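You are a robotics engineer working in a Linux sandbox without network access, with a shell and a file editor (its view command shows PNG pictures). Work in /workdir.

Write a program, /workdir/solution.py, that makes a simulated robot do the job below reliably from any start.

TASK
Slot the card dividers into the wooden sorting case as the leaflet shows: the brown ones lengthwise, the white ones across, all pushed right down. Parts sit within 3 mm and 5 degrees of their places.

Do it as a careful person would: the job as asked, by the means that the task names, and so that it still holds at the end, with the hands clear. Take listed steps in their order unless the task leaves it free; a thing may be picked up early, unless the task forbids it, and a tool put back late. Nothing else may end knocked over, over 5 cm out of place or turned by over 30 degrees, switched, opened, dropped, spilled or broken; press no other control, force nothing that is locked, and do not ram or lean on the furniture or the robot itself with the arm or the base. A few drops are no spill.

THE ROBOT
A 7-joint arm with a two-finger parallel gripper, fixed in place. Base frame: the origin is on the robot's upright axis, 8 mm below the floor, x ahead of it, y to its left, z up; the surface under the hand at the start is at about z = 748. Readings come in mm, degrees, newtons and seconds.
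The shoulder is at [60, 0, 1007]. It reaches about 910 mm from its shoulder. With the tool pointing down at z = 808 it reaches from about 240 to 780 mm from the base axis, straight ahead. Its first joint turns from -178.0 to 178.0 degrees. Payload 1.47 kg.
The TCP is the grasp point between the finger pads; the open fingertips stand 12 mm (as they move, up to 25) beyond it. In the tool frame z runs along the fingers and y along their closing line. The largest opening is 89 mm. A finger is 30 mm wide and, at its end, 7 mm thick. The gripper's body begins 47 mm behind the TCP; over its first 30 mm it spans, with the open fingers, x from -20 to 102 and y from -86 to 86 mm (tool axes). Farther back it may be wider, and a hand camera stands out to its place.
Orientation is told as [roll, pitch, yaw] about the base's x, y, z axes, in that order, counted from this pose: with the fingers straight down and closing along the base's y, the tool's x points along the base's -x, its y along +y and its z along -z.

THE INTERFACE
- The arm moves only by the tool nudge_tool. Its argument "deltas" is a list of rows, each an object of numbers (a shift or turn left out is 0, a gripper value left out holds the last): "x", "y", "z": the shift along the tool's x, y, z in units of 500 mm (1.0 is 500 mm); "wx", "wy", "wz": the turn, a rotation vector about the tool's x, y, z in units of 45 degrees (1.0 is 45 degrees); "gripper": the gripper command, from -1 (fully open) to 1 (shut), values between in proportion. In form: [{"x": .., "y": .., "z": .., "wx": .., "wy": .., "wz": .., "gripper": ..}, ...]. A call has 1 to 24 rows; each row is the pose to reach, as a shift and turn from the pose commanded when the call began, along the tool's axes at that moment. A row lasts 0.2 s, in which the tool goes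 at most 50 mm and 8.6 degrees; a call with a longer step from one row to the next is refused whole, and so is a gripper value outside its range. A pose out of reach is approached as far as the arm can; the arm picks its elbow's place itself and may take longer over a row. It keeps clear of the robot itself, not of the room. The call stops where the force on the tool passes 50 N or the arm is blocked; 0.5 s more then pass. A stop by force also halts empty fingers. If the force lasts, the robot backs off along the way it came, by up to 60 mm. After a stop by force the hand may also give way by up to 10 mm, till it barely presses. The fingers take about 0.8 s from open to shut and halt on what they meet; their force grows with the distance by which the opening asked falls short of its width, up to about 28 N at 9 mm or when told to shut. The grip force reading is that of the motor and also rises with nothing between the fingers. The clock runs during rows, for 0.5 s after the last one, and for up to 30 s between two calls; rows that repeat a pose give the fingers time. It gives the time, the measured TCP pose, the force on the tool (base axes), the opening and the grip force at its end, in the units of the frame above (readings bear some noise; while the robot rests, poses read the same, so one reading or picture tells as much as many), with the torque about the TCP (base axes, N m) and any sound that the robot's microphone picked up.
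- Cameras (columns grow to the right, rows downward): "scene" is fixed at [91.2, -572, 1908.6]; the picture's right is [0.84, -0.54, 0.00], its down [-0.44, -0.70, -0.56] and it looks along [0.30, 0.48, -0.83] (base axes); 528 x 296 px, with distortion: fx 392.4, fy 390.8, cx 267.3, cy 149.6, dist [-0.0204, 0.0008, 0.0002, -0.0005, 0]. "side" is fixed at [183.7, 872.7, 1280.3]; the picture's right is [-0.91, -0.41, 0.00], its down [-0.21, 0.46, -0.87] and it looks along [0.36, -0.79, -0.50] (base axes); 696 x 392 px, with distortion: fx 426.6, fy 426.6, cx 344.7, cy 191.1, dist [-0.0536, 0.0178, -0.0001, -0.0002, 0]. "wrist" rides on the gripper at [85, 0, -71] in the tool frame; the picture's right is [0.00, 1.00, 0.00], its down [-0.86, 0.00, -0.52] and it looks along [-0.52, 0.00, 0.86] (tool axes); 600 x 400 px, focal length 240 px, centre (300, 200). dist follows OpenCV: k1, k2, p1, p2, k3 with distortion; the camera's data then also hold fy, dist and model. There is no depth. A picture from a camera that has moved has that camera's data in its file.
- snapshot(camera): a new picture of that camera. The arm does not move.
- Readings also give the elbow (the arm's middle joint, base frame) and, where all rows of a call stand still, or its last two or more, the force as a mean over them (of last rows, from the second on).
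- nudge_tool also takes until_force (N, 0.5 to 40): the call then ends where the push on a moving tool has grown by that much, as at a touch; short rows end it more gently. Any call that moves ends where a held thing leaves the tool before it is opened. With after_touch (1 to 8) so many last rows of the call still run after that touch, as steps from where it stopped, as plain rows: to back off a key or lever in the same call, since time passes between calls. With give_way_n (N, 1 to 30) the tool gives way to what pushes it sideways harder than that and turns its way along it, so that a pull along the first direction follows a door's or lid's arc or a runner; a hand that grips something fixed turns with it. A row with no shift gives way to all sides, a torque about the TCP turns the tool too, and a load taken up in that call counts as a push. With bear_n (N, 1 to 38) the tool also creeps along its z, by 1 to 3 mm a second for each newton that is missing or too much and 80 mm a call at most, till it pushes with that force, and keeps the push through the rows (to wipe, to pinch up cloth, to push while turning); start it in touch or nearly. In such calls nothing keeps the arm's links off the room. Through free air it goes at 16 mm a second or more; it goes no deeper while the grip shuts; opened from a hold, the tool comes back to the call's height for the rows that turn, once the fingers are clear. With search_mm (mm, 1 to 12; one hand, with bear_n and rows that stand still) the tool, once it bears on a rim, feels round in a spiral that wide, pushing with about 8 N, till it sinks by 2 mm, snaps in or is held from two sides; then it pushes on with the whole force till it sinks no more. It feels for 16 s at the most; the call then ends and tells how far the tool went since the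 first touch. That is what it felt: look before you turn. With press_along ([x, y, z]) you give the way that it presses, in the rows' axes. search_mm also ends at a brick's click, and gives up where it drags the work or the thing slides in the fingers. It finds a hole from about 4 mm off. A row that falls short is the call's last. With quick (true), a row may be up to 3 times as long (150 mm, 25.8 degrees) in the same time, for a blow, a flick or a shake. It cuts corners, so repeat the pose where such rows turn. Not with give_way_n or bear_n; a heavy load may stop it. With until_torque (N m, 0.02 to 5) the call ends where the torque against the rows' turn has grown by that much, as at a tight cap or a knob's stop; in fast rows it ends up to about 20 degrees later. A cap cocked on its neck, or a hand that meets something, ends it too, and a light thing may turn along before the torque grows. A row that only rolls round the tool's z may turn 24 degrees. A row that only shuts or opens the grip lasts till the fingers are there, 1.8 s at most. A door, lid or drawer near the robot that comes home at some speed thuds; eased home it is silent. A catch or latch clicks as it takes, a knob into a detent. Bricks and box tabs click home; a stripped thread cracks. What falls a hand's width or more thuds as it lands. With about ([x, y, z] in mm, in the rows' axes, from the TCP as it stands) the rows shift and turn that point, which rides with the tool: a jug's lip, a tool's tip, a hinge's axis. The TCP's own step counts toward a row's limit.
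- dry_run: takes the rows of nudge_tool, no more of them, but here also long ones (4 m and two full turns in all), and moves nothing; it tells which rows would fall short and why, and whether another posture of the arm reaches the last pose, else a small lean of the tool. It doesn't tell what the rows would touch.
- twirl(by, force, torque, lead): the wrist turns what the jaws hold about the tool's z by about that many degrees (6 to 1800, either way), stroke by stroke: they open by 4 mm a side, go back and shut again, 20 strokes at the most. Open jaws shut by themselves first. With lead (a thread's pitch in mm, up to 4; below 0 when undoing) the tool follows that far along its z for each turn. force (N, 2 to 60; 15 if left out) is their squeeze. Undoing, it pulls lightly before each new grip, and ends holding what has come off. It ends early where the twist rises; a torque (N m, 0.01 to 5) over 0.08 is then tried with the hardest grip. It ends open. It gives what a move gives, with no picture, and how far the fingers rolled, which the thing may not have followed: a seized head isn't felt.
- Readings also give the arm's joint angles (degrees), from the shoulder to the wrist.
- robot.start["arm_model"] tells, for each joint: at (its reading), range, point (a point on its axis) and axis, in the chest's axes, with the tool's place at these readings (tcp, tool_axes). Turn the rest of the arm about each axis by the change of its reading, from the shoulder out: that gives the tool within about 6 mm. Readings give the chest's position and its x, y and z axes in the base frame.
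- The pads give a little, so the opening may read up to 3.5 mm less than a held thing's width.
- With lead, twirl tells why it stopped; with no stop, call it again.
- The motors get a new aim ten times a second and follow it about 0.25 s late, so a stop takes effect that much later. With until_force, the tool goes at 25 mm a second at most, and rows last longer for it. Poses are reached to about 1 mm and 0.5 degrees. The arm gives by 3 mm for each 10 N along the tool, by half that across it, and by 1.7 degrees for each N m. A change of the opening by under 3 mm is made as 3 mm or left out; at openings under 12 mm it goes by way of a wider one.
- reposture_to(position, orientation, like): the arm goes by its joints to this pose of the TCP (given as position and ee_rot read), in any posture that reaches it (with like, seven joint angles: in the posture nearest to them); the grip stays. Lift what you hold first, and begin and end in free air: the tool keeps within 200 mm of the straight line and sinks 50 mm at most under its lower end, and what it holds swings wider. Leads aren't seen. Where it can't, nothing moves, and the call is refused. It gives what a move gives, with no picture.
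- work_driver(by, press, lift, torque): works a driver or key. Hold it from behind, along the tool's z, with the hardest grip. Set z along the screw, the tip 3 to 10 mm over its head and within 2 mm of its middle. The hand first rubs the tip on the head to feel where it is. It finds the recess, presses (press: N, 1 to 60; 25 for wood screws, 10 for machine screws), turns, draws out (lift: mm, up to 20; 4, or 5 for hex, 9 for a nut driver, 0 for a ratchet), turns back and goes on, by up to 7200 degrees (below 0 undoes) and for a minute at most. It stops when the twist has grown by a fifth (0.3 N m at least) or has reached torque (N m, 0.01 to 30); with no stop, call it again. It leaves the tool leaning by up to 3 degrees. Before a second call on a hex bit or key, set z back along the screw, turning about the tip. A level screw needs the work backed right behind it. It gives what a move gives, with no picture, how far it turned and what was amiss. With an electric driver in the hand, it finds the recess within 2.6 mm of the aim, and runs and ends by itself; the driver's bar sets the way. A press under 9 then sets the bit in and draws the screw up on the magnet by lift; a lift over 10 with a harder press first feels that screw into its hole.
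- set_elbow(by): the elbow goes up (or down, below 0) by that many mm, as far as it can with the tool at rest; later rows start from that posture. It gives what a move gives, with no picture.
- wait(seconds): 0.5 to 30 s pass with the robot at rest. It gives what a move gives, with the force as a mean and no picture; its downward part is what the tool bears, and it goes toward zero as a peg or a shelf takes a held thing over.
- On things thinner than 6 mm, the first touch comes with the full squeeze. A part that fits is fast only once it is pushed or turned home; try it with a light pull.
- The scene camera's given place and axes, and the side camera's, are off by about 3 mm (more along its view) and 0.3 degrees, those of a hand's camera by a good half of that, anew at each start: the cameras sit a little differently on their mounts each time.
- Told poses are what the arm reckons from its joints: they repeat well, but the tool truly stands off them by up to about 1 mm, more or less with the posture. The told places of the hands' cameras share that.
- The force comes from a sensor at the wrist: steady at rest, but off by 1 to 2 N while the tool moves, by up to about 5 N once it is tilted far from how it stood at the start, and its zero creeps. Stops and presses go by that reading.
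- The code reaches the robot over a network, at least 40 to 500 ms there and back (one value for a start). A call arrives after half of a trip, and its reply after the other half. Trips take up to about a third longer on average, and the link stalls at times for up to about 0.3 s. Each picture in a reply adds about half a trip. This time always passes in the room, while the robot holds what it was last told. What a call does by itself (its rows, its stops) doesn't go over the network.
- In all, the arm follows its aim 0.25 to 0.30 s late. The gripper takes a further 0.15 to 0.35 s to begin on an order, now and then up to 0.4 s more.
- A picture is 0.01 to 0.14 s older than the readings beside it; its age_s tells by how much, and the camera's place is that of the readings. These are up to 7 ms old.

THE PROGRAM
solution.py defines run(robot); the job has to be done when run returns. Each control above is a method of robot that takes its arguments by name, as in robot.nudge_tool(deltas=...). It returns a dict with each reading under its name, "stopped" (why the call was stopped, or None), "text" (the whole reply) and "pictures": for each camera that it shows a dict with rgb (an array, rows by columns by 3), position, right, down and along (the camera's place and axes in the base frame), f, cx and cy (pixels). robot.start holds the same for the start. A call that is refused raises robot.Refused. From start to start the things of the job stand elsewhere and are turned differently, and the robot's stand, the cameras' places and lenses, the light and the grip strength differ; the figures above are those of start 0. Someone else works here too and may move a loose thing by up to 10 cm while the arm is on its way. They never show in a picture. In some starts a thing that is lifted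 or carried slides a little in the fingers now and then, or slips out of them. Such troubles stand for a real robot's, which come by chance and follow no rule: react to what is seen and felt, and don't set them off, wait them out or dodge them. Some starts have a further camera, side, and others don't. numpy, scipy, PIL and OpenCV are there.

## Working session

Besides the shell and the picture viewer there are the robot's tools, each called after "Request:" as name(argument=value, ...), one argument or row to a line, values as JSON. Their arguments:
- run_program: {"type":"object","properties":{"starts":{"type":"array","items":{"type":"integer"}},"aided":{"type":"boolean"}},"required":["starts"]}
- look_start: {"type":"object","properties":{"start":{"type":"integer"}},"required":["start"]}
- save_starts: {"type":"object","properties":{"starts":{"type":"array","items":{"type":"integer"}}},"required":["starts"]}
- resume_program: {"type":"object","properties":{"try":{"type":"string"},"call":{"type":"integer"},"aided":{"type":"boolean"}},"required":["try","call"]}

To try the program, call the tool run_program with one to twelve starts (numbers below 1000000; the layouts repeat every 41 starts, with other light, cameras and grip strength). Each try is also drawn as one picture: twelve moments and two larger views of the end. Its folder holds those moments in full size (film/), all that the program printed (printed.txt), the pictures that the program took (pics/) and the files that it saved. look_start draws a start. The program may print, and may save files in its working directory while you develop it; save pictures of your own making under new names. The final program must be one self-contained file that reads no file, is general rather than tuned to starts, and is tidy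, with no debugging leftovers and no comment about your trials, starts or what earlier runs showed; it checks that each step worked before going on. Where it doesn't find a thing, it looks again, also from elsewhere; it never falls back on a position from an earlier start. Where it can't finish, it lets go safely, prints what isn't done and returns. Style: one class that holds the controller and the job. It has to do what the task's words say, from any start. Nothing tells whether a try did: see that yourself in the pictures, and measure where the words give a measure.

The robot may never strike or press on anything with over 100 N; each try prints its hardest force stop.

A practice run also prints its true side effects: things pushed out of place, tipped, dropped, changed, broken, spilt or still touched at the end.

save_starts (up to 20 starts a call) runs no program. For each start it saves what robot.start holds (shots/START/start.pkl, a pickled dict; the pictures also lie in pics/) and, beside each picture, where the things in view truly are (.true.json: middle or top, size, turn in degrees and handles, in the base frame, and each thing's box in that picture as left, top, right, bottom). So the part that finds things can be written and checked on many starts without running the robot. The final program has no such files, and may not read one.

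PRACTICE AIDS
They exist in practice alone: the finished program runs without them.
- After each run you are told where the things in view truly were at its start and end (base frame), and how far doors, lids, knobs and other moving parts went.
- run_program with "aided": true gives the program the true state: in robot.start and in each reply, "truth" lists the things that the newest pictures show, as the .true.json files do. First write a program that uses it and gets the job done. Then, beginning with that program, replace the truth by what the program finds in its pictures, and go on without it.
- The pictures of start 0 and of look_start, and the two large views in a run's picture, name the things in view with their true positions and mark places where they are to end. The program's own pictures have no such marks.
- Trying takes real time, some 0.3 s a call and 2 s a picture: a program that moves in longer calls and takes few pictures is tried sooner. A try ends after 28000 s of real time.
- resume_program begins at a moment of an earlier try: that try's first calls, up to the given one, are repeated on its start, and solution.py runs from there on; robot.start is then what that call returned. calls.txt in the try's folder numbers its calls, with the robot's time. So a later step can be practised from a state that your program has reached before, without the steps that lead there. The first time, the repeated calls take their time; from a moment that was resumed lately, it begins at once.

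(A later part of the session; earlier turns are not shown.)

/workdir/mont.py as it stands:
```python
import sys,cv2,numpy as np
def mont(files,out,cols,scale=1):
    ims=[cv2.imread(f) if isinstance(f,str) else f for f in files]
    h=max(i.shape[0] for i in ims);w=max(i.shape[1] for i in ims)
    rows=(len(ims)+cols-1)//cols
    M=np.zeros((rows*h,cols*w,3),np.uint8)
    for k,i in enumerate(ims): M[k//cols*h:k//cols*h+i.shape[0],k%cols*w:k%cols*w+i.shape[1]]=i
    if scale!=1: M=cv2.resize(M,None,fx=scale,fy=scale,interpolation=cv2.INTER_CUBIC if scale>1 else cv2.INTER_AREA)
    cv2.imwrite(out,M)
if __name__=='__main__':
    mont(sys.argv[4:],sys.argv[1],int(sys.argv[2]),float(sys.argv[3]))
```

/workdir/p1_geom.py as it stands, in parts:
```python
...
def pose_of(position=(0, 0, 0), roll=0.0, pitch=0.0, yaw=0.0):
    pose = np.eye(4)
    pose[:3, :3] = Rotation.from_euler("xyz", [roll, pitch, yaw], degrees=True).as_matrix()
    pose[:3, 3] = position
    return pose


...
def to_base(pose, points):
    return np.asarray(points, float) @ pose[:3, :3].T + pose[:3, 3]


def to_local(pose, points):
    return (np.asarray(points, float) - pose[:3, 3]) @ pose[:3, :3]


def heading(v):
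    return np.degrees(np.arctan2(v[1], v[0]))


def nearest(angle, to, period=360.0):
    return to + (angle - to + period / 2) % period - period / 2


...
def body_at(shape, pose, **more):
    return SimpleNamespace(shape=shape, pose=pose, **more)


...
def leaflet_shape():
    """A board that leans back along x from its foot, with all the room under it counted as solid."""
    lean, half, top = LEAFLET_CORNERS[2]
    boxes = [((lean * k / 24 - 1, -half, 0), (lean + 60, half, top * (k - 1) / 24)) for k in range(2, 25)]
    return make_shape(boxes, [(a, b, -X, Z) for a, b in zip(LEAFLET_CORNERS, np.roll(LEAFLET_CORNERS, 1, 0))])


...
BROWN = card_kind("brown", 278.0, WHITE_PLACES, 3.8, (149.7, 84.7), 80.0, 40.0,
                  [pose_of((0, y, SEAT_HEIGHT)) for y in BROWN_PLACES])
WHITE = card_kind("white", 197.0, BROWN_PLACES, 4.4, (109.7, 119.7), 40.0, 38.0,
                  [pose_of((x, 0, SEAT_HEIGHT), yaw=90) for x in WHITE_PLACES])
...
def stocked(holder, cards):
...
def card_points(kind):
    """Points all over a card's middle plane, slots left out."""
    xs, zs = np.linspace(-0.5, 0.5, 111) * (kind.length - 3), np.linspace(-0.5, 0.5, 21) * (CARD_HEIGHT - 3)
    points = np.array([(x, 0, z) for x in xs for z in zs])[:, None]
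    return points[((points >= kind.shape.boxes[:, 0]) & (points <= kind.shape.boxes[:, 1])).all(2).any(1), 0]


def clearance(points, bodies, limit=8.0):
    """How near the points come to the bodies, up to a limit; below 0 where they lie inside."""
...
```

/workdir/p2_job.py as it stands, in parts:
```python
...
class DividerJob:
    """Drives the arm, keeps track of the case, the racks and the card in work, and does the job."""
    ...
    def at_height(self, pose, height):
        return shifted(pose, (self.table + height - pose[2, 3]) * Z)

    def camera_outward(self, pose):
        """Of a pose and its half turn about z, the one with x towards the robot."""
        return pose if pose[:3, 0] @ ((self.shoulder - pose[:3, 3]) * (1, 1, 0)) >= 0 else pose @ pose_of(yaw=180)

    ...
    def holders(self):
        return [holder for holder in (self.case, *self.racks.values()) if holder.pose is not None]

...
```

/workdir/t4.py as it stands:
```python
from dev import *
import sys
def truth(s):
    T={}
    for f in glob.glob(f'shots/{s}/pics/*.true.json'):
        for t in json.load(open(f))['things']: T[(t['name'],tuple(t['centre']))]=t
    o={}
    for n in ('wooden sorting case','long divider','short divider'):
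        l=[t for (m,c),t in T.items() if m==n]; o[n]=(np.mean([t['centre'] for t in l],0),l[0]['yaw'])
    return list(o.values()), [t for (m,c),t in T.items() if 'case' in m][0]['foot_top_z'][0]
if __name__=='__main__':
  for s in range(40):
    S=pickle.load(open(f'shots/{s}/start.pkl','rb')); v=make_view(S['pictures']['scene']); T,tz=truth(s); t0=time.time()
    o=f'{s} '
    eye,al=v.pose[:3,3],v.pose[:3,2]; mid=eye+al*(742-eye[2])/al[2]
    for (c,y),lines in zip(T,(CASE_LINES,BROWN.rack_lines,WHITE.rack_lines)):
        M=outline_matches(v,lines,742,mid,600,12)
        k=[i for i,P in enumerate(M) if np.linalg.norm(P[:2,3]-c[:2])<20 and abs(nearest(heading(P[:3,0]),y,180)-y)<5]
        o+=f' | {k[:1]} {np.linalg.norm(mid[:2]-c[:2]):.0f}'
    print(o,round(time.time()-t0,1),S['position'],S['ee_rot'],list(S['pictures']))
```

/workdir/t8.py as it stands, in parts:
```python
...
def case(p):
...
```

```bash
cd /workdir && cat p2_job.py && cat p3_dev.py && cat dev.py && cat rep.py
```

```text
# ---------------------------------------------------------------- the job

TABLE_GUESS = 742.0
FULL_OPENING, NARROW_OPENING = 89.0, 14.0
REACH = 641.0           # from the shoulder to the wrist's middle, a little short of full stretch
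GRIP_HEIGHT = 6.0       # of the TCP over a card's middle: a deep grip keeps a card that slides
CARRY_HEIGHT = 170.0    # of the TCP over the table
OVERVIEW_HEIGHT = 330.0
TOUCH_FORCE = 4.5


class DividerJob:
    """Drives the arm, keeps track of the case, the racks and the card in work, and does the job."""

    def __init__(self, robot):
        start = robot.start
        self.robot, self.reading = robot, start
        self.shoulder = np.add(start["chest position"], start["arm_model"]["point"][0])
        self.aim = np.r_[start["position"], start["ee_rot"]].astype(float)
        self.aim[5] = nearest(self.aim[5], self.facing(self.aim[:3]) - start["joint angles"][6])
        self.camera = np.linalg.inv(self.hand()) @ make_view(start["pictures"]["wrist"]).told
        self.mount = np.eye(4)
        self.table = TABLE_GUESS
        self.case = make_holder("case", CASE_SHAPE, CASE_LINES, 40.0, [])
        self.racks = {kind.name: make_holder(f"{kind.name} rack", kind.rack_shape, kind.rack_lines, kind.pitch,
                                             [(kind, berth) for berth in kind.berths]) for kind in (BROWN, WHITE)}
        self.card = None    # the card that has left its rack and is not seated yet
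        self.held = None    # its pose in the hand's frame while the fingers have it

    # ------------------------------------------------------------ moving

    def hand(self):
        return pose_of(self.aim[:3], *self.aim[3:])

    def facing(self, position):
        """The yaw at which the last joint stands in the middle of its range, with the camera on the far side."""
        return heading(position - self.shoulder) - 180

    def reachable(self, hand):
        to_wrist = hand[:3, 3] + 247 * hand[:3, 2] - self.shoulder
        along = to_wrist @ hand[:3, 2]
        return np.hypot(along, np.linalg.norm(to_wrist - along * hand[:3, 2]) - 76) < REACH

    def within_reach(self, hand):
        """The pose, drawn in towards the robot as far as the arm's length asks."""
        inward = unit((self.shoulder - hand[:3, 3]) * (1, 1, 0))
        poses = (shifted(hand, inward * by) for by in range(0, 600, 2))
        return next(filter(self.reachable, poses), hand)

    def at_height(self, pose, height):
        return shifted(pose, (self.table + height - pose[2, 3]) * Z)

    def camera_outward(self, pose):
        """Of a pose and its half turn about z, the one with x towards the robot."""
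        return pose if pose[:3, 0] @ ((self.shoulder - pose[:3, 3]) * (1, 1, 0)) >= 0 else pose @ pose_of(yaw=180)

    def send(self, aims, opening=None, **options):
        """Runs one call through these aims. False where it ended early."""
        rows = []
        for aim in aims:
            twist = twist_between(self.hand(), pose_of(aim[:3], *aim[3:]))
            twist /= np.outer((500, np.pi / 4), (-1, 1, -1)).ravel()
            rows.append(dict(zip(("x", "y", "z", "wx", "wy", "wz"), twist.tolist())))
            if opening is not None:
                rows[-1]["gripper"] = float(1 - 2 * opening / FULL_OPENING)
        self.reading = self.robot.nudge_tool(deltas=rows, **options)
        measured = np.r_[self.reading["position"], nearest(np.array(self.reading["ee_rot"]), aims[len(aims) // 2][3:])]
        done = not self.reading["stopped"] and "out of reach" not in self.reading["text"]
        trust = 1.0 if not done else 0.5 if np.linalg.norm(self.reading["force"]) < 1.5 else 0.0
        self.aim = aims[-1] + trust * (measured - aims[-1])
        return done

    def move(self, hand, opening=None, step=40.0, **options):
        """Goes straight to the pose, step mm a row. False where it fell short."""
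        goal = np.r_[hand[:3, 3], Rotation.from_matrix(hand[:3, :3]).as_euler("xyz", degrees=True)]
        goal[5] = nearest(goal[5], self.facing(goal[:3]))
        way = np.abs(goal - self.aim)
        count = int(max(np.linalg.norm(way[:3]) / step, way[3:].sum() / 8)) + 1
        aims = np.linspace(self.aim, goal, count + 1)[1:]
        return all(self.send(part, opening, **options) for part in np.array_split(aims, (count + 23) // 24))

    def feel(self, hand, step=5.0, force=TOUCH_FORCE):
        """Goes slowly to the pose and stops at a touch. True where it got there untouched."""
        return self.move(hand, step=step, until_force=force)

    def set_opening(self, opening):
        self.send([self.aim], opening)

    def rise(self, height=CARRY_HEIGHT):
        """Goes straight up to that height over the table, drawing in only where the arm is too short."""
        for level, step in ((min(height, 125.0), 15.0), (height, 40.0)):
            if self.aim[2] < self.table + level - 3:
                self.move(self.within_reach(self.at_height(self.hand(), level)), step=step)

    def holds_card(self):
        if self.reading["finger_gap"] < 1.2:
            self.held = None
        return self.held is not None

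    # ------------------------------------------------------------ seeing

    def holders(self):
        return [holder for holder in (self.case, *self.racks.values()) if holder.pose is not None]

    def scene(self, but=None):
        loose = [self.card] if self.card and self.card.pose is not None and self.held is None else []
        return [body for body in self.holders() + loose if body is not but]

    def look(self):
        """A view from the hand's camera, with the fingers blanked out."""
        self.send([self.aim])
        view = make_view(self.robot.snapshot(camera="wrist")["pictures"]["wrist"])
        view.pose = view.told @ self.mount
        view.hand = view.told @ np.linalg.inv(self.camera)
        view.free[int(view.centre[1] + 0.72 * view.focal[1]):] = 0
        for outline, span in finger_pieces(self.reading["finger_gap"]):
            blank_out(view, to_base(view.hand, [(x, y, z) for x in span for y, z in outline]))
        if self.holds_card():
            self.fit_held_card(view)
        return view

    def look_at(self, spot, yaw, slant, distance):
        """A view of a spot from that distance, slanting by that many degrees along the yaw."""
        hand = pose_of(pitch=30 - slant, yaw=yaw)
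        eye = spot + distance * pose_of(pitch=-slant, yaw=yaw)[:3, 2]
        self.move(self.within_reach(shifted(hand, eye - to_base(hand, self.camera[:3, 3]))))
        return self.look()

    def overview(self, azimuth, radius):
        self.rise(OVERVIEW_HEIGHT)
        place = self.at_height(shifted(pose_of(self.shoulder, pitch=25, yaw=azimuth - 180),
                                       radius * pose_of(yaw=azimuth)[:3, 0]), OVERVIEW_HEIGHT)
        self.move(self.within_reach(place))
        return self.look()

    def search(self, holder, views, around, reach, rise=0.0):
        """The pose near a place that suits the holder best, and its support; rise is the doubt in its height."""
        others = self.scene(but=holder)

        def fitted(pose, seen_in, span):
            trial = body_at(holder.shape, pose)
            if any(np.linalg.norm((pose - other.pose)[:2, 3]) < 170 for other in self.holders() if other is not holder):
                return 0.0, pose
            snap_to_edges(seen_in, trial, others, spread(span, span, rise, 0, 0, span / 3), 7 if rise else 9)
            refine(seen_in, trial, others, spread(3, 3, rise + 0.05, 0.01, 0.01, 1), widths=(1.4, 0.9, 0.7))
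            return support(views, trial, others), trial.pose

        trials = [fitted(pose, [view], 7) for view in views
                  for pose in outline_matches(view, holder.lines, self.table, around, reach, 4)]
        if holder.pose is not None:
            score, pose = fitted(holder.pose, views, 4)
            trials.append((score + 0.03, pose))
        best = max(trials, key=lambda trial: trial[0], default=(0.0, None))
        for _ in range(4 if len(views) > 1 and best[0] else 0):
            steps = [fitted(best[1] @ pose_of(holder.pitch * way), views, 3) for way in (0 * X, X, -X, Y, -Y)]
            best = max(steps, key=lambda trial: trial[0])
            if best is steps[0]:
                break
        return best

    def find(self, holder, views, azimuth, rise=0.0):
        """Finds the holder in the views, adding further overviews until it shows."""
        further = [(azimuth + turn, radius) for radius in (470, 330) for turn in (40, -40, 0, 80, -80)]
        for extra in [None] + further:
            if extra:
                views.append(self.overview(np.clip(extra[0], -150, 150), extra[1]))
            around = self.shoulder + 550 * pose_of(yaw=extra[0] if extra else azimuth)[:3, 0]
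            score, pose = self.search(holder, views, around, 480, rise)
            if score > 0.62:
                holder.pose = pose
                return
        raise RuntimeError(f"the {holder.name} is nowhere to be seen")

    def survey(self):
        """Finds the case and the racks, and with them the table's height and the true seat of the hand's camera."""
        scene = make_view(self.robot.start["pictures"]["scene"]).pose
        azimuth = heading(scene[:3, 3] + scene[:3, 2] * (self.table - scene[2, 3]) / scene[2, 2] - self.shoulder)
        views = [self.overview(azimuth + turn, 500) for turn in (-20, 20, 0)]
        self.find(self.case, views, azimuth, rise=16)
        self.table = self.case.pose[2, 3]
        views += self.look_round(self.case)
        self.case.pose = self.search(self.case, views[-3:], self.case.pose[:3, 3], 130, rise=6)[1]
        self.mount = fit_mount(views, [self.case])
        self.table = self.case.pose[2, 3]
        for rack in self.racks.values():
            self.find(rack, views, azimuth)
        self.mount = fit_mount(views, self.holders())
        self.table = self.case.pose[2, 3]

    def look_round(self, body):
        """Three views from over the body, a quarter turn apart, with the fingers straight down."""
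        self.rise()
        views = []
        middle = nearest(heading(body.pose[:3, 0]), self.facing(body.pose[:3, 3]), 90)
        for turn in sorted((-90, 0, 90), reverse=bool(self.aim[5] > middle)):
            hand = pose_of(body.pose[:3, 3], yaw=middle + turn) @ pose_of((15, 0, 0))
            self.move(self.within_reach(self.at_height(hand, CARRY_HEIGHT + abs(turn) / 3)))
            views.append(self.look())
        return views

    def track(self, holder, view):
        """Brings the holder's pose up to date, looking again where it has been moved. True where it has stayed."""
        before = holder.pose
        score, pose = self.search(holder, [view], before[:3, 3], 130)
        if score > 0.65 and np.linalg.norm((pose - before)[:3, 3]) < 5:
            holder.pose = pose
            return True
        views = self.look_round(holder)
        holder.pose = None
        self.find(holder, views, heading(before[:3, 3] - self.shoulder))
        if holder.pose[:3, 0] @ before[:3, 0] < 0:
            holder.pose = holder.pose @ pose_of(yaw=180)
        return False

    def fit_held_card(self, view):
        """Reads from its top edge how the card sits in the fingers, then blanks it out of the view."""
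        top = [(x, y, CARD_HEIGHT / 2) for x in np.linspace(-0.5, 0.5, 60) * self.card.kind.length for y in (-2, 2)]
        blank_out(view, to_base(view.hand @ self.held, top))

    # ------------------------------------------------------------ cards

    def take_from_rack(self, kind, seat):
        """Grips the card of this kind that stands nearest to the case, and lifts it out."""
        rack = self.racks[kind.name]
        if not rack.cards:
            raise RuntimeError(f"no {kind.name} divider is left in its rack")
        berth = min((berth for _, berth in (rack.cards[0], rack.cards[-1])),
                    key=lambda place: np.linalg.norm((rack.pose @ place - self.case.pose)[:3, 3]))
        for _ in range(4):
            grip = self.choose_grip(kind, [rack.pose @ berth, self.case.pose @ seat])
            self.rise(135)
            self.move(self.within_reach(self.at_height(self.camera_outward(rack.pose @ berth) @ grip, 135)), 45)
            if not self.track(rack, self.look()):
                continue
            hand = self.camera_outward(rack.pose @ berth) @ grip
            self.move(self.at_height(hand, 112), NARROW_OPENING)
            self.set_opening(NARROW_OPENING)
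            if self.feel(hand):
                break
        else:
            raise RuntimeError(f"the fingers can't get down over a {kind.name} divider")
        self.set_opening(0)
        stocked(rack, [card for card in rack.cards if card[1] is not berth])
        self.card = body_at(kind.shape, self.camera_outward(rack.pose @ berth), kind=kind)
        self.held = np.linalg.inv(self.hand()) @ self.card.pose
        self.held[1, 3] = 0
        self.rise()

    def choose_grip(self, kind, places):
        """The hand's pose on an upright card: as straight and central as the arm's reach to the places allows."""
        options = [(0, 0), (0, 10), (0, 20), (40, 20), (40, 25), (48, 28)] if kind is BROWN else [(0, 0), (40, 0)]
        for offset, tilt in options:
            grip = pose_of((offset, 0, GRIP_HEIGHT + (12 if offset and kind is WHITE else 0)), pitch=tilt)
            if all(self.reachable(self.at_height(self.camera_outward(place) @ grip, 135)) for place in places[:1 if kind is WHITE else 2]):
                break
        return grip

    def hand_for(self, place):
        """The hand's pose that brings the held card to this place."""
        return self.camera_outward(place) @ np.linalg.inv(self.held)

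    def insert(self, seat):
        """Carries the held card to its seat, lowers it until it bottoms and lets go."""
        for _ in range(3):
            if not self.holds_card():
                return
            self.move(self.within_reach(self.at_height(self.hand_for(self.case.pose @ seat), CARRY_HEIGHT)))
            if not self.holds_card() or self.track(self.case, self.look()):
                break
        for along, across in ((0, 0), (1.2, 0), (-1.2, 0), (0, 1.5), (0, -1.5), (2.5, 0), (-2.5, 0)):
            if not self.holds_card():
                return
            goal = self.hand_for(self.case.pose @ seat @ pose_of((along, across, 0)))
            if along or across:
                self.move(shifted(self.hand(), 8 * Z))
                self.move(self.at_height(goal, self.aim[2] - self.table))
            else:
                self.feel(shifted(goal, (CARD_HEIGHT + 8) * Z))
            self.feel(shifted(goal, -6 * Z), step=3.3)
            short = self.aim[2] - goal[2, 3]
            self.note('insert', along, across, round(short, 1))
            if short < 25:
                break
        else:
            raise RuntimeError(f"a {self.card.kind.name} divider won't go into its slots")
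        self.set_opening(NARROW_OPENING)
        self.held, self.card.pose = None, self.case.pose @ seat
        self.rise(125)

    def fill(self, kind, seat):
        self.take_from_rack(kind, seat)
        self.insert(seat)
        if self.reading["finger_gap"] < 2:
            self.lost()
            raise RuntimeError("lost")
        stocked(self.case, self.case.cards + [(kind, seat)])
        self.card = None
        place = self.camera_outward(self.case.pose @ seat)
        self.move(self.within_reach(self.at_height(shifted(place, 60 * unit((self.case.pose @ (kind.seats[-1] - kind.seats[0]))[:3, 3])), CARRY_HEIGHT)), 45)
        self.track(self.case, self.look())

    def run(self):
        try:
            self.survey()
            for kind in (BROWN, WHITE):
                for seat in kind.seats:
                    self.fill(kind, seat)
            self.look_round(self.case)
        except RuntimeError as reason:
            print('NOT DONE', reason)


def run(robot):
    DividerJob(robot).run()


# ================= DEV HARNESS =================
import pickle, time, traceback
np.set_printoptions(suppress=True, linewidth=200, precision=2)
def ps(P): return np.r_[P[:3,3],Rotation.from_matrix(P[:3,:3]).as_euler('xyz',degrees=True)].round(1)
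class Spy:
    def __init__(s, robot): s.r=robot; s.start=robot.start; s.Refused=robot.Refused; s.truth=robot.start.get('truth'); s.n=0; s.calls=0
    def __getattr__(s, name):
        f=getattr(s.r,name)
        def g(**kw):
            r=f(**kw); s.calls+=1
            if name=='snapshot': s.truth=r.get('truth'); s.n+=1
            elif r.get('stopped') and 'until_force' not in kw or 'out of reach' in r['text']: s.job.note('  >>',r.get('stopped'),'REACH' if 'out of reach' in r['text'] else '',r.get('position'),r.get('ee_rot'))
            return r
        return g
class Dev(DividerJob):
    def __init__(s, robot):
        s.log=[]; s.out=open('dev.txt','w'); r=Spy(robot); r.job=s; super().__init__(r)
    def note(s,*a): print('%.0f c%d p%d'%(s.reading['time_s'],s.robot.calls,len(s.log)-1),*a,file=s.out,flush=True)
    def state(s):
        return dict(mount=s.mount,table=s.table,held=None if s.held is None else s.held.copy(),card=s.card and (s.card.kind.name,s.card.pose),aim=s.aim.copy(),
                    holders=[(h.pose,[(k.name,p) for k,p in h.cards]) for h in (s.case,*s.racks.values())],camera=s.camera,shoulder=s.shoulder)
    def look(s):
        import sys
        st=s.state(); v=super().look()
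        s.log.append(dict(st,tag=sys._getframe(1).f_code.co_name,n=s.robot.n,truth=s.robot.truth,gap=s.reading['finger_gap'],hand=v.hand,calls=s.robot.calls))
        pickle.dump(s.log,open('log.pkl','wb'))
        if s.held is not None and s.robot.truth:
            c=(v.hand@s.held)[:3,3]; t=min(s.robot.truth,key=lambda t:np.linalg.norm(t['centre']-c))
            s.note('held',ps(s.held),'true',to_local(v.hand,t['centre']).round(1),t.get('tilt'))
        elif s.held is not None: s.note('held',ps(s.held))
        return v
    def search(s,holder,views,*a,**k):
        t0=time.process_time(); r=super().search(holder,views,*a,**k)
        s.note('search',holder.name,len(views),round(r[0],2),'' if r[1] is None else ps(r[1]) if holder.pose is None else ps(np.linalg.inv(holder.pose)@r[1]),'%.1fs'%(time.process_time()-t0)); return r
    def lost(s):
        s.note('LOST',ps(s.hand())); spot=body_at(None,s.hand()); s.card.pose=None; s.set_opening(89); s.look_round(spot)
        s.overview(heading(s.aim[:3]-s.shoulder),np.linalg.norm((s.aim[:3]-s.shoulder)[:2])-60)
def run(robot):
    j=Dev(robot)
    try: j.run()
    except Exception: j.note(traceback.format_exc()); print('CRASH')
    j.note('END',len(j.case.cards))
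import os; os.environ['OMP_NUM_THREADS']=os.environ['OPENBLAS_NUM_THREADS']='1'
import pickle,glob,json,cv2,numpy as np,time
exec(open('p1_geom.py').read()+open('p2_job.py').read())
from mont import mont
def loadpic(p):
    w={k:(np.array(v) if isinstance(v,list) else v) for k,v in json.load(open(p[:-3]+'json')).items()}; w['rgb']=cv2.imread(p)[...,::-1]; return w
def loadrun(d):
    L=pickle.load(open(d+'/log.pkl','rb')); P=[f for f in sorted(glob.glob(d+'/pics/*.png'),key=lambda f:int(os.path.basename(f).split('_')[0])) if '/000_' not in f]
    for l in L: l['f']=P[l['n']-1]
    return L
KIND={'brown':BROWN,'white':WHITE}
def getview(l):
    v=make_view(loadpic(l['f'])); v.hand=l['hand']; v.pose=v.told@l['mount']; v.free[372:]=0
    for o,sp in finger_pieces(l['gap']): blank_out(v,to_base(v.hand,[(x,y,z) for x in sp for y,z in o]))
    return v
_S=None
def getjob(l):
    global _S
    _S=_S or pickle.load(open('shots/0/start.pkl','rb'))
    j=DividerJob(SimpleNamespace(start=_S)); j.note=print
    for k in ('mount','table','held','aim','camera','shoulder'): setattr(j,k,l[k])
    for h,(P,c) in zip((j.case,*j.racks.values()),l['holders']): h.pose=P; stocked(h,[(KIND[k],p) for k,p in c])
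    if l.get('leaflet') is not None: j.leaflet.pose=l['leaflet']
    if l['card']: K=KIND[l['card'][0]]; j.card=body_at(K.shape,l['card'][1],kind=K)
    return j
def draw(v,bodies,scene=None,k=2,gamma=.7):
    im=cv2.resize((255*(v.rgb[...,::-1]/255)**gamma).astype('u1'),None,fx=k,fy=k,interpolation=cv2.INTER_CUBIC)
    for b in bodies:
        p,h=visible_edges(v,b,scene or bodies)
        if not len(p): continue
        for a,c in zip(project(v,p-h*.5),project(v,p+h*.5)):
            cv2.line(im,tuple(np.rint(((a+.5)*k-.5)*16).astype(int).tolist()),tuple(np.rint(((c+.5)*k-.5)*16).astype(int).tolist()),(0,255,0),1,cv2.LINE_AA,4)
    return im
def ps(P): return np.r_[P[:3,3],Rotation.from_matrix(P[:3,:3]).as_euler('xyz',degrees=True)].round(1)
np.set_printoptions(suppress=True,linewidth=200,precision=2)
import sys,glob,re,numpy as np
for d in sorted(sum([glob.glob('runs/'+a+'*') for a in sys.argv[1:]],[])):
    L=open(d+'/dev.txt').read().split('\n'); o=[]; lo=1
    for l in L:
        w=l.split()
        if len(w)<4: 
            if l: o.append(l)
            continue
        if w[3]=='search':
            m=re.search(r' (\d+) (\d\.\d+)',l); n,q=int(m[1]),float(m[2])
            if n==1: lo=min(lo,q)
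            if (q<.7 and w[2]!='p5') or (n>1 and w[2] not in('p2','p5')): o.append(l)
        elif w[3]=='insert':
            if abs(float(w[6]))>2 or w[4]!='0' or w[5]!='0': o.append(l)
        elif w[3]=='held':
            a=[np.array(x.split(),float) for x in re.findall(r'\[(.*?)\]',l)]
            if abs(a[0][2]+6)>2.5 and abs(a[0][0])<20 or len(a)>1 and (np.abs(a[0][:3]-a[1]).max()>3 or w[-1]!='0'): o.append(l)
        elif w[3]!='.': o.append(l)
    print(d[5:],'low',lo,' | '.join(re.sub(' +',' ',' '.join(x.split()[1:])) for x in o))
```

```bash
cd /workdir && cat t7.py && cat x1.py && ls runs
```

```text
from dev import *
from t4 import truth
ims=[];Q=[]
for s in range(40):
    S=pickle.load(open(f'shots/{s}/start.pkl','rb')); v=make_view(S['pictures']['scene']); T,tz=truth(s); out=heading(T[1][0]-T[2][0])-90
    b=find_leaflet(v,np.r_[T[0][0][:2],tz],out)
    Q.append([100*support([v],b,[]),*to_local(b.pose,T[0][0])[:2],heading(b.pose[:3,0])-out] if b else [0]*4)
print(np.array(Q).T.astype(int))
def run(robot):
    j=Dev(robot); j.table=737
    H=pose_of((533.5,434.1,766.6+20.1-4),yaw=-120.1)
    j.move(shifted(H,80*Z),70); j.set_opening(70)
    for rows in ([dict(z=-.1),dict(x=.9),dict(x=.1)],[dict(x=-.9,wy=1.2)],[dict(wx=1.3)],[dict(wz=3.9),dict(wz=6)]):
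        print(robot.dry_run(deltas=rows))
    j.feel(H)
    for w in (61,):
        j.set_opening(w); j.send([j.aim]); print(w,j.reading['finger_gap'],j.reading['grasp_force'])
    j.move(shifted(H,100*Z),step=15); print(j.reading['stopped'],j.reading['finger_gap'],j.reading['grasp_force']); j.look()
    j.feel(H); j.set_opening(70); j.move(shifted(H,100*Z)); j.look()
003_start0
004_start0
005_start0
006_start1
006_start2
006_start3
006_start7
007_start10
007_start11
007_start12
007_start13
007_start14
007_start15
007_start4
007_start5
007_start6
007_start7
007_start8
007_start9
008_start5
008_start7
009_start0
010_start0
010_start5
011_start1
011_start16
011_start17
011_start18
011_start19
011_start20
011_start21
011_start22
011_start23
011_start24
011_start25
011_start7
012_start7
```

```bash
cd /workdir && ls runs/011_start22 runs/011_start22/film && cat runs/011_start22/dev.txt | tail -20 && cat runs/012_start7/printed.txt | cut -c1-900; python3 - <<'E'
import pickle
S=pickle.load(open('shots/0/start.pkl','rb'))
print(S.keys()); print(S['arm_model'])
E
cat t4.py | head -30; cat mont.py
```

```text
runs/011_start22:
calls.txt
dev.txt
film
film.png
log.pkl
pics
printed.txt
solution.py

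runs/011_start22/film:
00_0s.png
01_18s.png
02_47s.png
03_73s.png
04_91s.png
05_107s.png
06_132s.png
07_161s.png
08_192s.png
09_239s.png
10_288s.png
11_327s.png
197 c120 p20 search case 1 0.85 [ 0.3 -0.1  0.1  0.  -0.  -0. ] 0.4s
201 c123 p21 search white rack 1 0.9 [-0.1  0.1  0.1 -0.  -0.   0. ] 0.3s
215 c132 p22 held [ 0.3  0.  -5.9 -0.1  0.   0.2] true [ 0.8 -0.8 -6.3] 0
215 c132 p22 search case 1 0.86 [-0.2  0.1 -0.1  0.  -0.   0. ] 0.4s
224 c134 p22 insert 0 0 -0.4
229 c139 p23 search case 1 0.86 [ 0.4 -0.2 -0.1  0.  -0.  -0. ] 0.4s
233 c142 p24 search white rack 1 0.89 [ 0.2  0.   0.  -0.  -0.  -0. ] 0.3s
247 c151 p25 held [ 0.3  0.  -6.  -0.1  0.  -0. ] true [ 0.  -1.8 -6.3] 0
247 c151 p25 search case 1 0.87 [ 0.2  0.1 -0.   0.  -0.   0. ] 0.4s
256 c153 p25 insert 0 0 -0.4
262 c158 p26 search case 1 0.84 [ 0.5 -0.1 -0.1  0.   0.  -0. ] 0.4s
266 c161 p27 search white rack 1 0.87 [-0.   0.6  0.  -0.  -0.   0.1] 0.3s
279 c170 p28 held [ 0.4  0.  -5.7 -0.1  0.1  0.1] true [ 1.4 -1.2 -5.9] 0
279 c170 p28 search case 1 0.86 [-0.3  0.1 -0.1  0.   0.   0. ] 0.4s
288 c172 p28 insert 0 0 -0.1
293 c177 p29 search case 1 0.86 [ 0.3 -0.2 -0.2  0.  -0.   0. ] 0.4s
297 c180 p30 search white rack 1 0.86 [-0.1  0.1 -0.  -0.  -0.   0.1] 0.3s
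307 c187 p30   >> stopped in row 6: the held thing left the tool; the commanded pose is now the measured one  [558.9, 28.0, 917.1] [0.0, -0.1, -113.1]
309 c187 p30 LOST [ 558.9   28.   917.1    0.    -0.1 -113.1]
327 c201 p34 END 8
{'stopped': None, 'text': 'would fall short: row 2, 3 (row 2: the arm is stretched; short by 384.0 mm and 0.0 degrees; another posture of the arm reaches the last pose)', 'would fall short': 'row 2, 3 (row 2: the arm is stretched; short by 384.0 mm and 0.0 degrees; another posture of the arm reaches the last pose)', 'pictures': {}}
{'stopped': None, 'text': "would fall short: row 1 (row 1: the arm would meet the robot's body; short by 70.0 mm and 8.0 degrees; another posture of the arm reaches the last pose)", 'would fall short': "row 1 (row 1: the arm would meet the robot's body; short by 70.0 mm and 8.0 degrees; another posture of the arm reaches the last pose)", 'pictures': {}}
{'stopped': None, 'text': 'would fall short: row 1 (row 1: the arm is stretched; short by 2.0 mm and 10.0 degrees; no clear posture reaches the last pose from here; it does with the tool turned by [7.0, -4.0, -13.0] degrees about the base axes)', 'would fall short': 'row 1 (row 1: the arm is stretched; short by 2.0 mm and 10.0 degrees; no clear posture reaches the last pose from here; it does with the tool turned by [7.0, -4.0, -13.0] degrees about the base axes)', 'pictures': {}}
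{'stopped': None, 'text': 'would fall short: row 2 (row 2: joint 7 at its end (1 is at the shoulder); short by 0.0 mm and 45.0 degrees; another posture of the arm reaches the last pose)', 'would fall short': 'row 2 (row 2: joint 7 at its end (1 is at the shoulder); short by 0.0 mm and 45.0 degrees; another posture of the arm reaches the last pose)', 'pictures': {}}
61 62.0 2.3
None 62.0 1.8
dict_keys(['stopped', 'text', 'time_s', 'position', 'ee_rot', 'force', 'wrist_torque', 'finger_gap', 'grasp_force', 'joint angles', 'elbow', 'chest position', 'chest axes', 'pictures', 'arm_model'])
{'at': [33.73, 1.35, 3.24, 106.62, -0.13, 72.04, -142.98], 'range': [[-175.0, 175.0], [-116.0, 118.0], [-175.0, 175.0], [-3.0, 181.0], [-175.0, 175.0], [-95.0, 178.0], [-175.0, 175.0]], 'point': [[60.0, 0.0, 0.0], [60.0, 0.0, 0.0], [65.8, 3.8, 292.9], [107.7, 35.4, 291.7], [387.0, 245.8, 259.7], [387.0, 245.8, 259.7], [447.8, 291.5, 162.7]], 'axis': [[0.0, 0.0, 1.0], [-0.5553, 0.8316, 0.0], [0.0196, 0.0131, 0.9997], [-0.6015, 0.7989, 0.0013], [0.7597, 0.5725, -0.3085], [-0.602, 0.7985, -0.0008], [0.0003, -0.0007, -1.0]], 'slides': [False, False, False, False, False, False, False], 'tcp': [447.8, 291.4, 12.9], 'tool_axes': [[-1.0, 0.0001, -0.0003], [0.0001, 1.0, -0.0007], [0.0003, -0.0007, -1.0]]}
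from dev import *
import sys
def truth(s):
    T={}
    for f in glob.glob(f'shots/{s}/pics/*.true.json'):
        for t in json.load(open(f))['things']: T[(t['name'],tuple(t['centre']))]=t
    o={}
    for n in ('wooden sorting case','long divider','short divider'):
        l=[t for (m,c),t in T.items() if m==n]; o[n]=(np.mean([t['centre'] for t in l],0),l[0]['yaw'])
    return list(o.values()), [t for (m,c),t in T.items() if 'case' in m][0]['foot_top_z'][0]
if __name__=='__main__':
  for s in range(40):
    S=pickle.load(open(f'shots/{s}/start.pkl','rb')); v=make_view(S['pictures']['scene']); T,tz=truth(s); t0=time.time()
    o=f'{s} '
    eye,al=v.pose[:3,3],v.pose[:3,2]; mid=eye+al*(742-eye[2])/al[2]
    for (c,y),lines in zip(T,(CASE_LINES,BROWN.rack_lines,WHITE.rack_lines)):
        M=outline_matches(v,lines,742,mid,600,12)
        k=[i for i,P in enumerate(M) if np.linalg.norm(P[:2,3]-c[:2])<20 and abs(nearest(heading(P[:3,0]),y,180)-y)<5]
        o+=f' | {k[:1]} {np.linalg.norm(mid[:2]-c[:2]):.0f}'
    print(o,round(time.time()-t0,1),S['position'],S['ee_rot'],list(S['pictures']))
import sys,cv2,numpy as np
def mont(files,out,cols,scale=1):
    ims=[cv2.imread(f) if isinstance(f,str) else f for f in files]
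    h=max(i.shape[0] for i in ims);w=max(i.shape[1] for i in ims)
    rows=(len(ims)+cols-1)//cols
    M=np.zeros((rows*h,cols*w,3),np.uint8)
    for k,i in enumerate(ims): M[k//cols*h:k//cols*h+i.shape[0],k%cols*w:k%cols*w+i.shape[1]]=i
    if scale!=1: M=cv2.resize(M,None,fx=scale,fy=scale,interpolation=cv2.INTER_CUBIC if scale>1 else cv2.INTER_AREA)
    cv2.imwrite(out,M)
if __name__=='__main__':
    mont(sys.argv[4:],sys.argv[1],int(sys.argv[2]),float(sys.argv[3]))
```

View /workdir/start0/pics/000_scene.png

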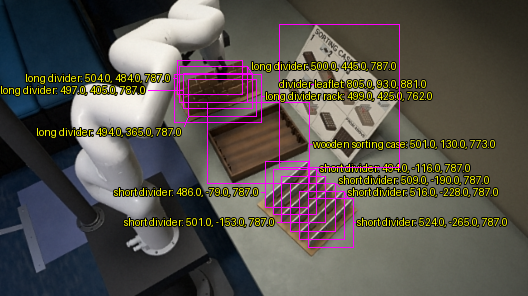

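```bash
cd /workdir && for r in 010_start5 011_start7 011_start17 011_start22 011_start23; do echo == $r; grep -B2 -A1 '>>' runs/$r/dev.txt | cut -c1-170; n=$(grep '>>' runs/$r/dev.txt | head -1 | awk '{print substr($2,2)}'); sed -n "$((n-3)),$((n+1))p" runs/$r/calls.txt | cut -c1-130; done
```

```text
== 010_start5
97 c56 p11 search case 1 0.83 [ 0.3 -0.1  0.  -0.  -0.   0. ] 0.2s
102 c59 p12 search brown rack 1 0.77 [-0.1  0.  -0.1  0.   0.   0. ] 0.2s
112 c66 p12   >> stopped in row 7: the held thing left the tool; the commanded pose is now the measured one  [418.8, 514.0, 910.6] [0.0, 10.2, -135.3]
114 c66 p12 LOST [ 418.8  514.   910.6    0.    10.2 -135.3]
63 109.4 s nudge_tool
64 111.2 s nudge_tool
65 112.3 s nudge_tool
66 114.3 s nudge_tool
67 116.1 s nudge_tool
== 011_start7
265 c152 p26 search case 1 0.79 [-0.1  0.1  0.1  0.  -0.   0. ] 0.4s
270 c155 p27 search white rack 1 0.84 [ 0.1 -0.4 -0.1 -0.   0.   0.1] 0.3s
279 c161 p27   >> stopped in row 1: the held thing left the tool; the commanded pose is now the measured one  [560.4, 418.0, 878.6] [0.1, 0.0, -119.9]
280 c161 p27 LOST [ 560.4  418.   878.6    0.1    0.  -119.9]
158 275.8 s nudge_tool
159 277.1 s nudge_tool
160 278.9 s nudge_tool
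161 279.7 s nudge_tool
162 281.5 s nudge_tool
== 011_start17
68 c39 p8 search case 1 0.91 [ 0.7 -0.2 -0.   0.  -0.  -0.1] 0.2s
73 c42 p9 search brown rack 1 0.82 [ 0.2 -0.2 -0.   0.   0.  -0. ] 0.2s
80 c47 p9   >> stopped in row 6: the held thing left the tool; the commanded pose is now the measured one  [449.2, 505.4, 871.7] [0.0, 0.0, -164.0]
83 c48 p9 LOST [ 449.4  505.4  919.8    0.     0.  -164. ]
44 75.4 s nudge_tool
45 78.8 s nudge_tool
46 80.1 s nudge_tool
47 81.8 s nudge_tool
48 82.9 s nudge_tool
== 011_start22
293 c177 p29 search case 1 0.86 [ 0.3 -0.2 -0.2  0.  -0.   0. ] 0.4s
297 c180 p30 search white rack 1 0.86 [-0.1  0.1 -0.  -0.  -0.   0.1] 0.3s
307 c187 p30   >> stopped in row 6: the held thing left the tool; the commanded pose is now the measured one  [558.9, 28.0, 917.1] [0.0, -0.1, -113.1]
309 c187 p30 LOST [ 558.9   28.   917.1    0.    -0.1 -113.1]
184 304.2 s nudge_tool
185 306.1 s nudge_tool
186 307.2 s nudge_tool
187 309.1 s nudge_tool
188 310.9 s nudge_tool
== 011_start23
330 c190 p32 search case 1 0.87 [ 0.1  0.2 -0.1 -0.  -0.  -0. ] 0.4s
335 c193 p33 search white rack 1 0.81 [ 0.2  0.3 -0.1 -0.  -0.  -0.1] 0.2s
342 c198 p33   >> stopped in row 6: the held thing left the tool; the commanded pose is now the measured one  [510.1, -246.7, 871.3] [0.1, -0.2, -163.8]
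346 c199 p33 LOST [ 510.2 -246.8  916.7    0.1   -0.2 -163.8]
195 337.5 s nudge_tool
196 341.1 s nudge_tool
197 342.4 s nudge_tool
198 344.4 s nudge_tool
199 345.5 s nudge_tool
```

```bash
which gcc g++ cc clang tcc rustc go; python3 -m pip list 2>/dev/null | head -50
```

```text
which: no gcc in (/usr/local/sbin:/usr/local/bin:/usr/sbin:/usr/bin:/sbin:/bin)
which: no g++ in (/usr/local/sbin:/usr/local/bin:/usr/sbin:/usr/bin:/sbin:/bin)
which: no cc in (/usr/local/sbin:/usr/local/bin:/usr/sbin:/usr/bin:/sbin:/bin)
which: no clang in (/usr/local/sbin:/usr/local/bin:/usr/sbin:/usr/bin:/sbin:/bin)
which: no tcc in (/usr/local/sbin:/usr/local/bin:/usr/sbin:/usr/bin:/sbin:/bin)
which: no rustc in (/usr/local/sbin:/usr/local/bin:/usr/sbin:/usr/bin:/sbin:/bin)
which: no go in (/usr/local/sbin:/usr/local/bin:/usr/sbin:/usr/bin:/sbin:/bin)
```

```bash
python3 - <<'E'
import pkgutil,sys
print(sys.version, [m.name for m in pkgutil.iter_modules() if 'site-packages' in str(getattr(m.module_finder,'path','')) or 'dist-packages' in str(getattr(m.module_finder,'path',''))])
E
cd /workdir; python3 - <<'E'
from t4 import *
for s in range(0,40,3):
    T,tz=truth(s); C=pose_of(T[0][0],yaw=T[0][1])
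    print(s,T[0][0].round(),T[0][1],[ (to_local(C,t[0])[:2].round(),round(nearest(t[1]-T[0][1],0,180))) for t in T[1:]])
E
```

```text
3.13.15 (main, Aug  5 2026, 12:25:43) [GCC 15.3.0] ['OpenGL', 'PIL', 'absl', 'etils', 'fsspec', 'glfw', 'importlib_resources', 'mujoco', 'numpy', 'scipy', 'typing_extensions', 'zipp']
0 [501. 130. 773.] -5.0 [(array([-28., 293.]), 0), (array([  30., -300.]), 16)]
3 [602. 264. 768.] -74.0 [(array([-299.,   14.]), 71), (array([299., -57.]), 87)]
6 [439. 241. 761.] -82.0 [(array([-290.,  -22.]), 78), (array([312.,   7.]), -84)]
9 [358. 397. 757.] -41.0 [(array([-306.,    3.]), -85), (array([292., -79.]), 85)]
12 [460.  51. 768.] -83.0 [(array([-286.,   36.]), 88), (array([300.,  -8.]), 81)]
15 [482. 334. 772.] 38.0 [(array([ 30., 224.]), -6), (array([  -4., -326.]), -18)]
18 [375. 547. 773.] -58.0 [(array([-258.,  -78.]), -80), (array([307.,  48.]), -89)]
21 [242. 495. 762.] -28.0 [(array([-264.,   29.]), 86), (array([311., -58.]), 85)]
24 [470. 196. 759.] -25.0 [(array([-117.,  257.]), 30), (array([ 129., -293.]), 22)]
27 [321. 457. 762.] -125.0 [(array([ -41., -257.]), -10), (array([ 48., 328.]), -8)]
30 [328. 460. 772.] 146.0 [(array([285., -45.]), -83), (array([-319.,   28.]), 88)]
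33 [391. 452. 771.] 43.0 [(array([ 28., 294.]), -17), (array([  45., -304.]), -7)]
36 [400. 442. 770.] -56.0 [(array([-284.,  -16.]), -77), (array([307.,  39.]), -89)]
39 [569. 270. 760.] -177.0 [(array([  52., -250.]), 17), (array([-11., 357.]), -20)]
```

```bash
cd /workdir && cat > drops.py <<'E'
from t4 import *
import mujoco
def q(P): return ' '.join(map(str,np.roll(Rotation.from_matrix(P[:3,:3]).as_quat(),1)))
def v(a): return ' '.join(map(str,np.asarray(a)/1000))
def geoms(shape,extra=''): return ''.join(f'<geom type="box" pos="{v(b.mean(0))}" size="{v((b[1]-b[0])/2)}" {extra}/>' for b in shape.boxes)
def world(s,n):
    S=pickle.load(open(f'shots/{s}/start.pkl','rb')); j=DividerJob(SimpleNamespace(start=S)); T,j.table=truth(s)
    for h,(c,y) in zip((j.case,*j.racks.values()),T): h.pose=pose_of((*c[:2],j.table),yaw=y)
    out=heading(T[1][0]-T[2][0])-90
    j.leaflet=body_at(leaflet_shape(),pose_of(j.case.pose[:3,3],yaw=out)@pose_of((220,0,0)))
    for k,(kind,seat) in enumerate([(K,p) for K in (BROWN,WHITE) for p in K.seats]):
        rack=j.racks[kind.name]
        berth=min((b for _,b in (rack.cards[0],rack.cards[-1])),key=lambda p:np.linalg.norm((rack.pose@p-j.case.pose)[:3,3]))
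        stocked(rack,[c for c in rack.cards if c[1] is not berth])
        if k==n: return j,kind,j.camera_outward(rack.pose@berth),seat
        stocked(j.case,j.case.cards+[(kind,seat)])
def settle(j,kind,P,vel=np.zeros(6),T=1.2):
    x='<mujoco><option timestep="0.0005" cone="elliptic"/><default><geom friction="0.5" solref="0.003 1" density="650"/></default><worldbody>'
    x+=f'<geom type="plane" size="3 3 .1" pos="0 0 {j.table/1000}"/>'
    for h in j.holders(): x+=f'<body pos="{v(h.pose[:3,3])}" quat="{q(h.pose)}">{geoms(h.shape)}</body>'
    x+=f'<body pos="{v(P[:3,3])}" quat="{q(P)}"><freejoint/>{geoms(kind.shape)}</body></worldbody></mujoco>'
    m=mujoco.MjModel.from_xml_string(x); d=mujoco.MjData(m); d.qvel[:]=vel
    mujoco.mj_step(m,d,int(T/.0005))
    R=np.eye(4); R[:3,:3]=Rotation.from_quat(np.roll(d.qpos[3:],-1)).as_matrix(); R[:3,3]=d.qpos[:3]*1000
    return R
def label(j,kind,R):
    pts=to_base(R,card_points(kind)); tilt=np.degrees(np.arccos(np.clip(R[2,2],-1,1)))
    on=[]
    if pts[:,2].min()<j.table+3.5: on.append('table')
    for h in j.holders():
        n=h.name.split()[-1]
        if clearance(pts,[body_at(h.bare,h.pose)])<2.4: on.append(n)
        if clearance(pts,[body_at(k.shape,h.pose@p) for k,p in h.cards])<2.4: on.append(n+'cards')
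    return ('up' if tilt<8 else 'lean' if tilt<60 else 'low' if tilt<84 else 'flat' if tilt<96 else 'under' if tilt<120 else 'invert')+' '+'+'.join(on)
if __name__=='__main__':
    rng=np.random.default_rng(0); out=[]
    for i in range(400):
        s,n=i%40,rng.integers(10); j,kind,A,seat=world(s,n); B=j.camera_outward(j.case.pose@seat)
        f=rng.uniform(0,1)**1.5; way=(B-A)[:3,3]*(1,1,0); turn=nearest(heading(B[:3,0])-heading(A[:3,0]),0); dur=max(np.linalg.norm(way)/200,abs(turn)/40)
        P=j.at_height(pose_of(A[:3,3]+f*way,*rng.normal(0,1,2),heading(A[:3,0])+f*turn),115)
        R=settle(j,kind,P,np.r_[way[:2]/dur/1000,-rng.uniform(.2,.9),rng.normal(0,.3,2),np.radians(turn)/dur])
        out.append((s,n,R,label(j,kind,R)))
    pickle.dump(out,open('drops.pkl','wb'))
    from collections import Counter
    for k,c in Counter(o[3] for o in out).most_common(): print(c,k,sum(o[1]<4 for o in out if o[3]==k),end=' | ')
E
time python3 drops.py
```

```text
71 lean rack 16 | 48 flat rack 14 | 43 flat casecards 0 | 23 lean table+case+rack 14 | 21 under table+rack 8 | 21 flat case 21 | 11 lean table+case 8 | 11 flat table 10 | 10 up casecards 0 | 10 flat table+rack 4 | 10 low case+casecards 7 | 9 up rack 4 | 8 low table+case 1 | 8 lean case+rack 4 | 8 low case+casecards+rack 5 | 7 flat table+case+rack 5 | 7 low case 7 | 6 up table+case 3 | 6 lean case 6 | 5 under table+case+rack 2 | 5 lean case+casecards 5 | 4 invert table+rack 0 | 4 low table+case+rack 3 | 3 low case+rack 2 | 3 lean casecards 0 | 3 lean case+casecards+rack 2 | 3 up case 3 | 3 low casecards+rack 1 | 3 flat case+casecards+rack 1 | 2 flat table+case+casecards 0 | 2 flat table+case 1 | 2 under case 2 | 2 flat table+casecards+rack 0 | 2 flat table+casecards 0 | 2 low rack 1 | 1 under case+rack 0 | 1 flat case+casecards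 0 | 1 low table+case+casecards 0 | 1 under table+case 0 | 1 lean casecards+rack 1 | 1 up table 0 | 1 under case+casecards+rack 0 | 1 flat table+case+casecards+rack 0 | 1 flat casecards+rack 0 | 1 invert table+case+rack 0 | 1 under casecards+rack 0 | 1 invert case+casecards 1 | 1 up table+case+rack 1 | 1 lean table+rack 0 | 
real	0m18.736s
user	0m18.459s
sys	0m0.209s
```

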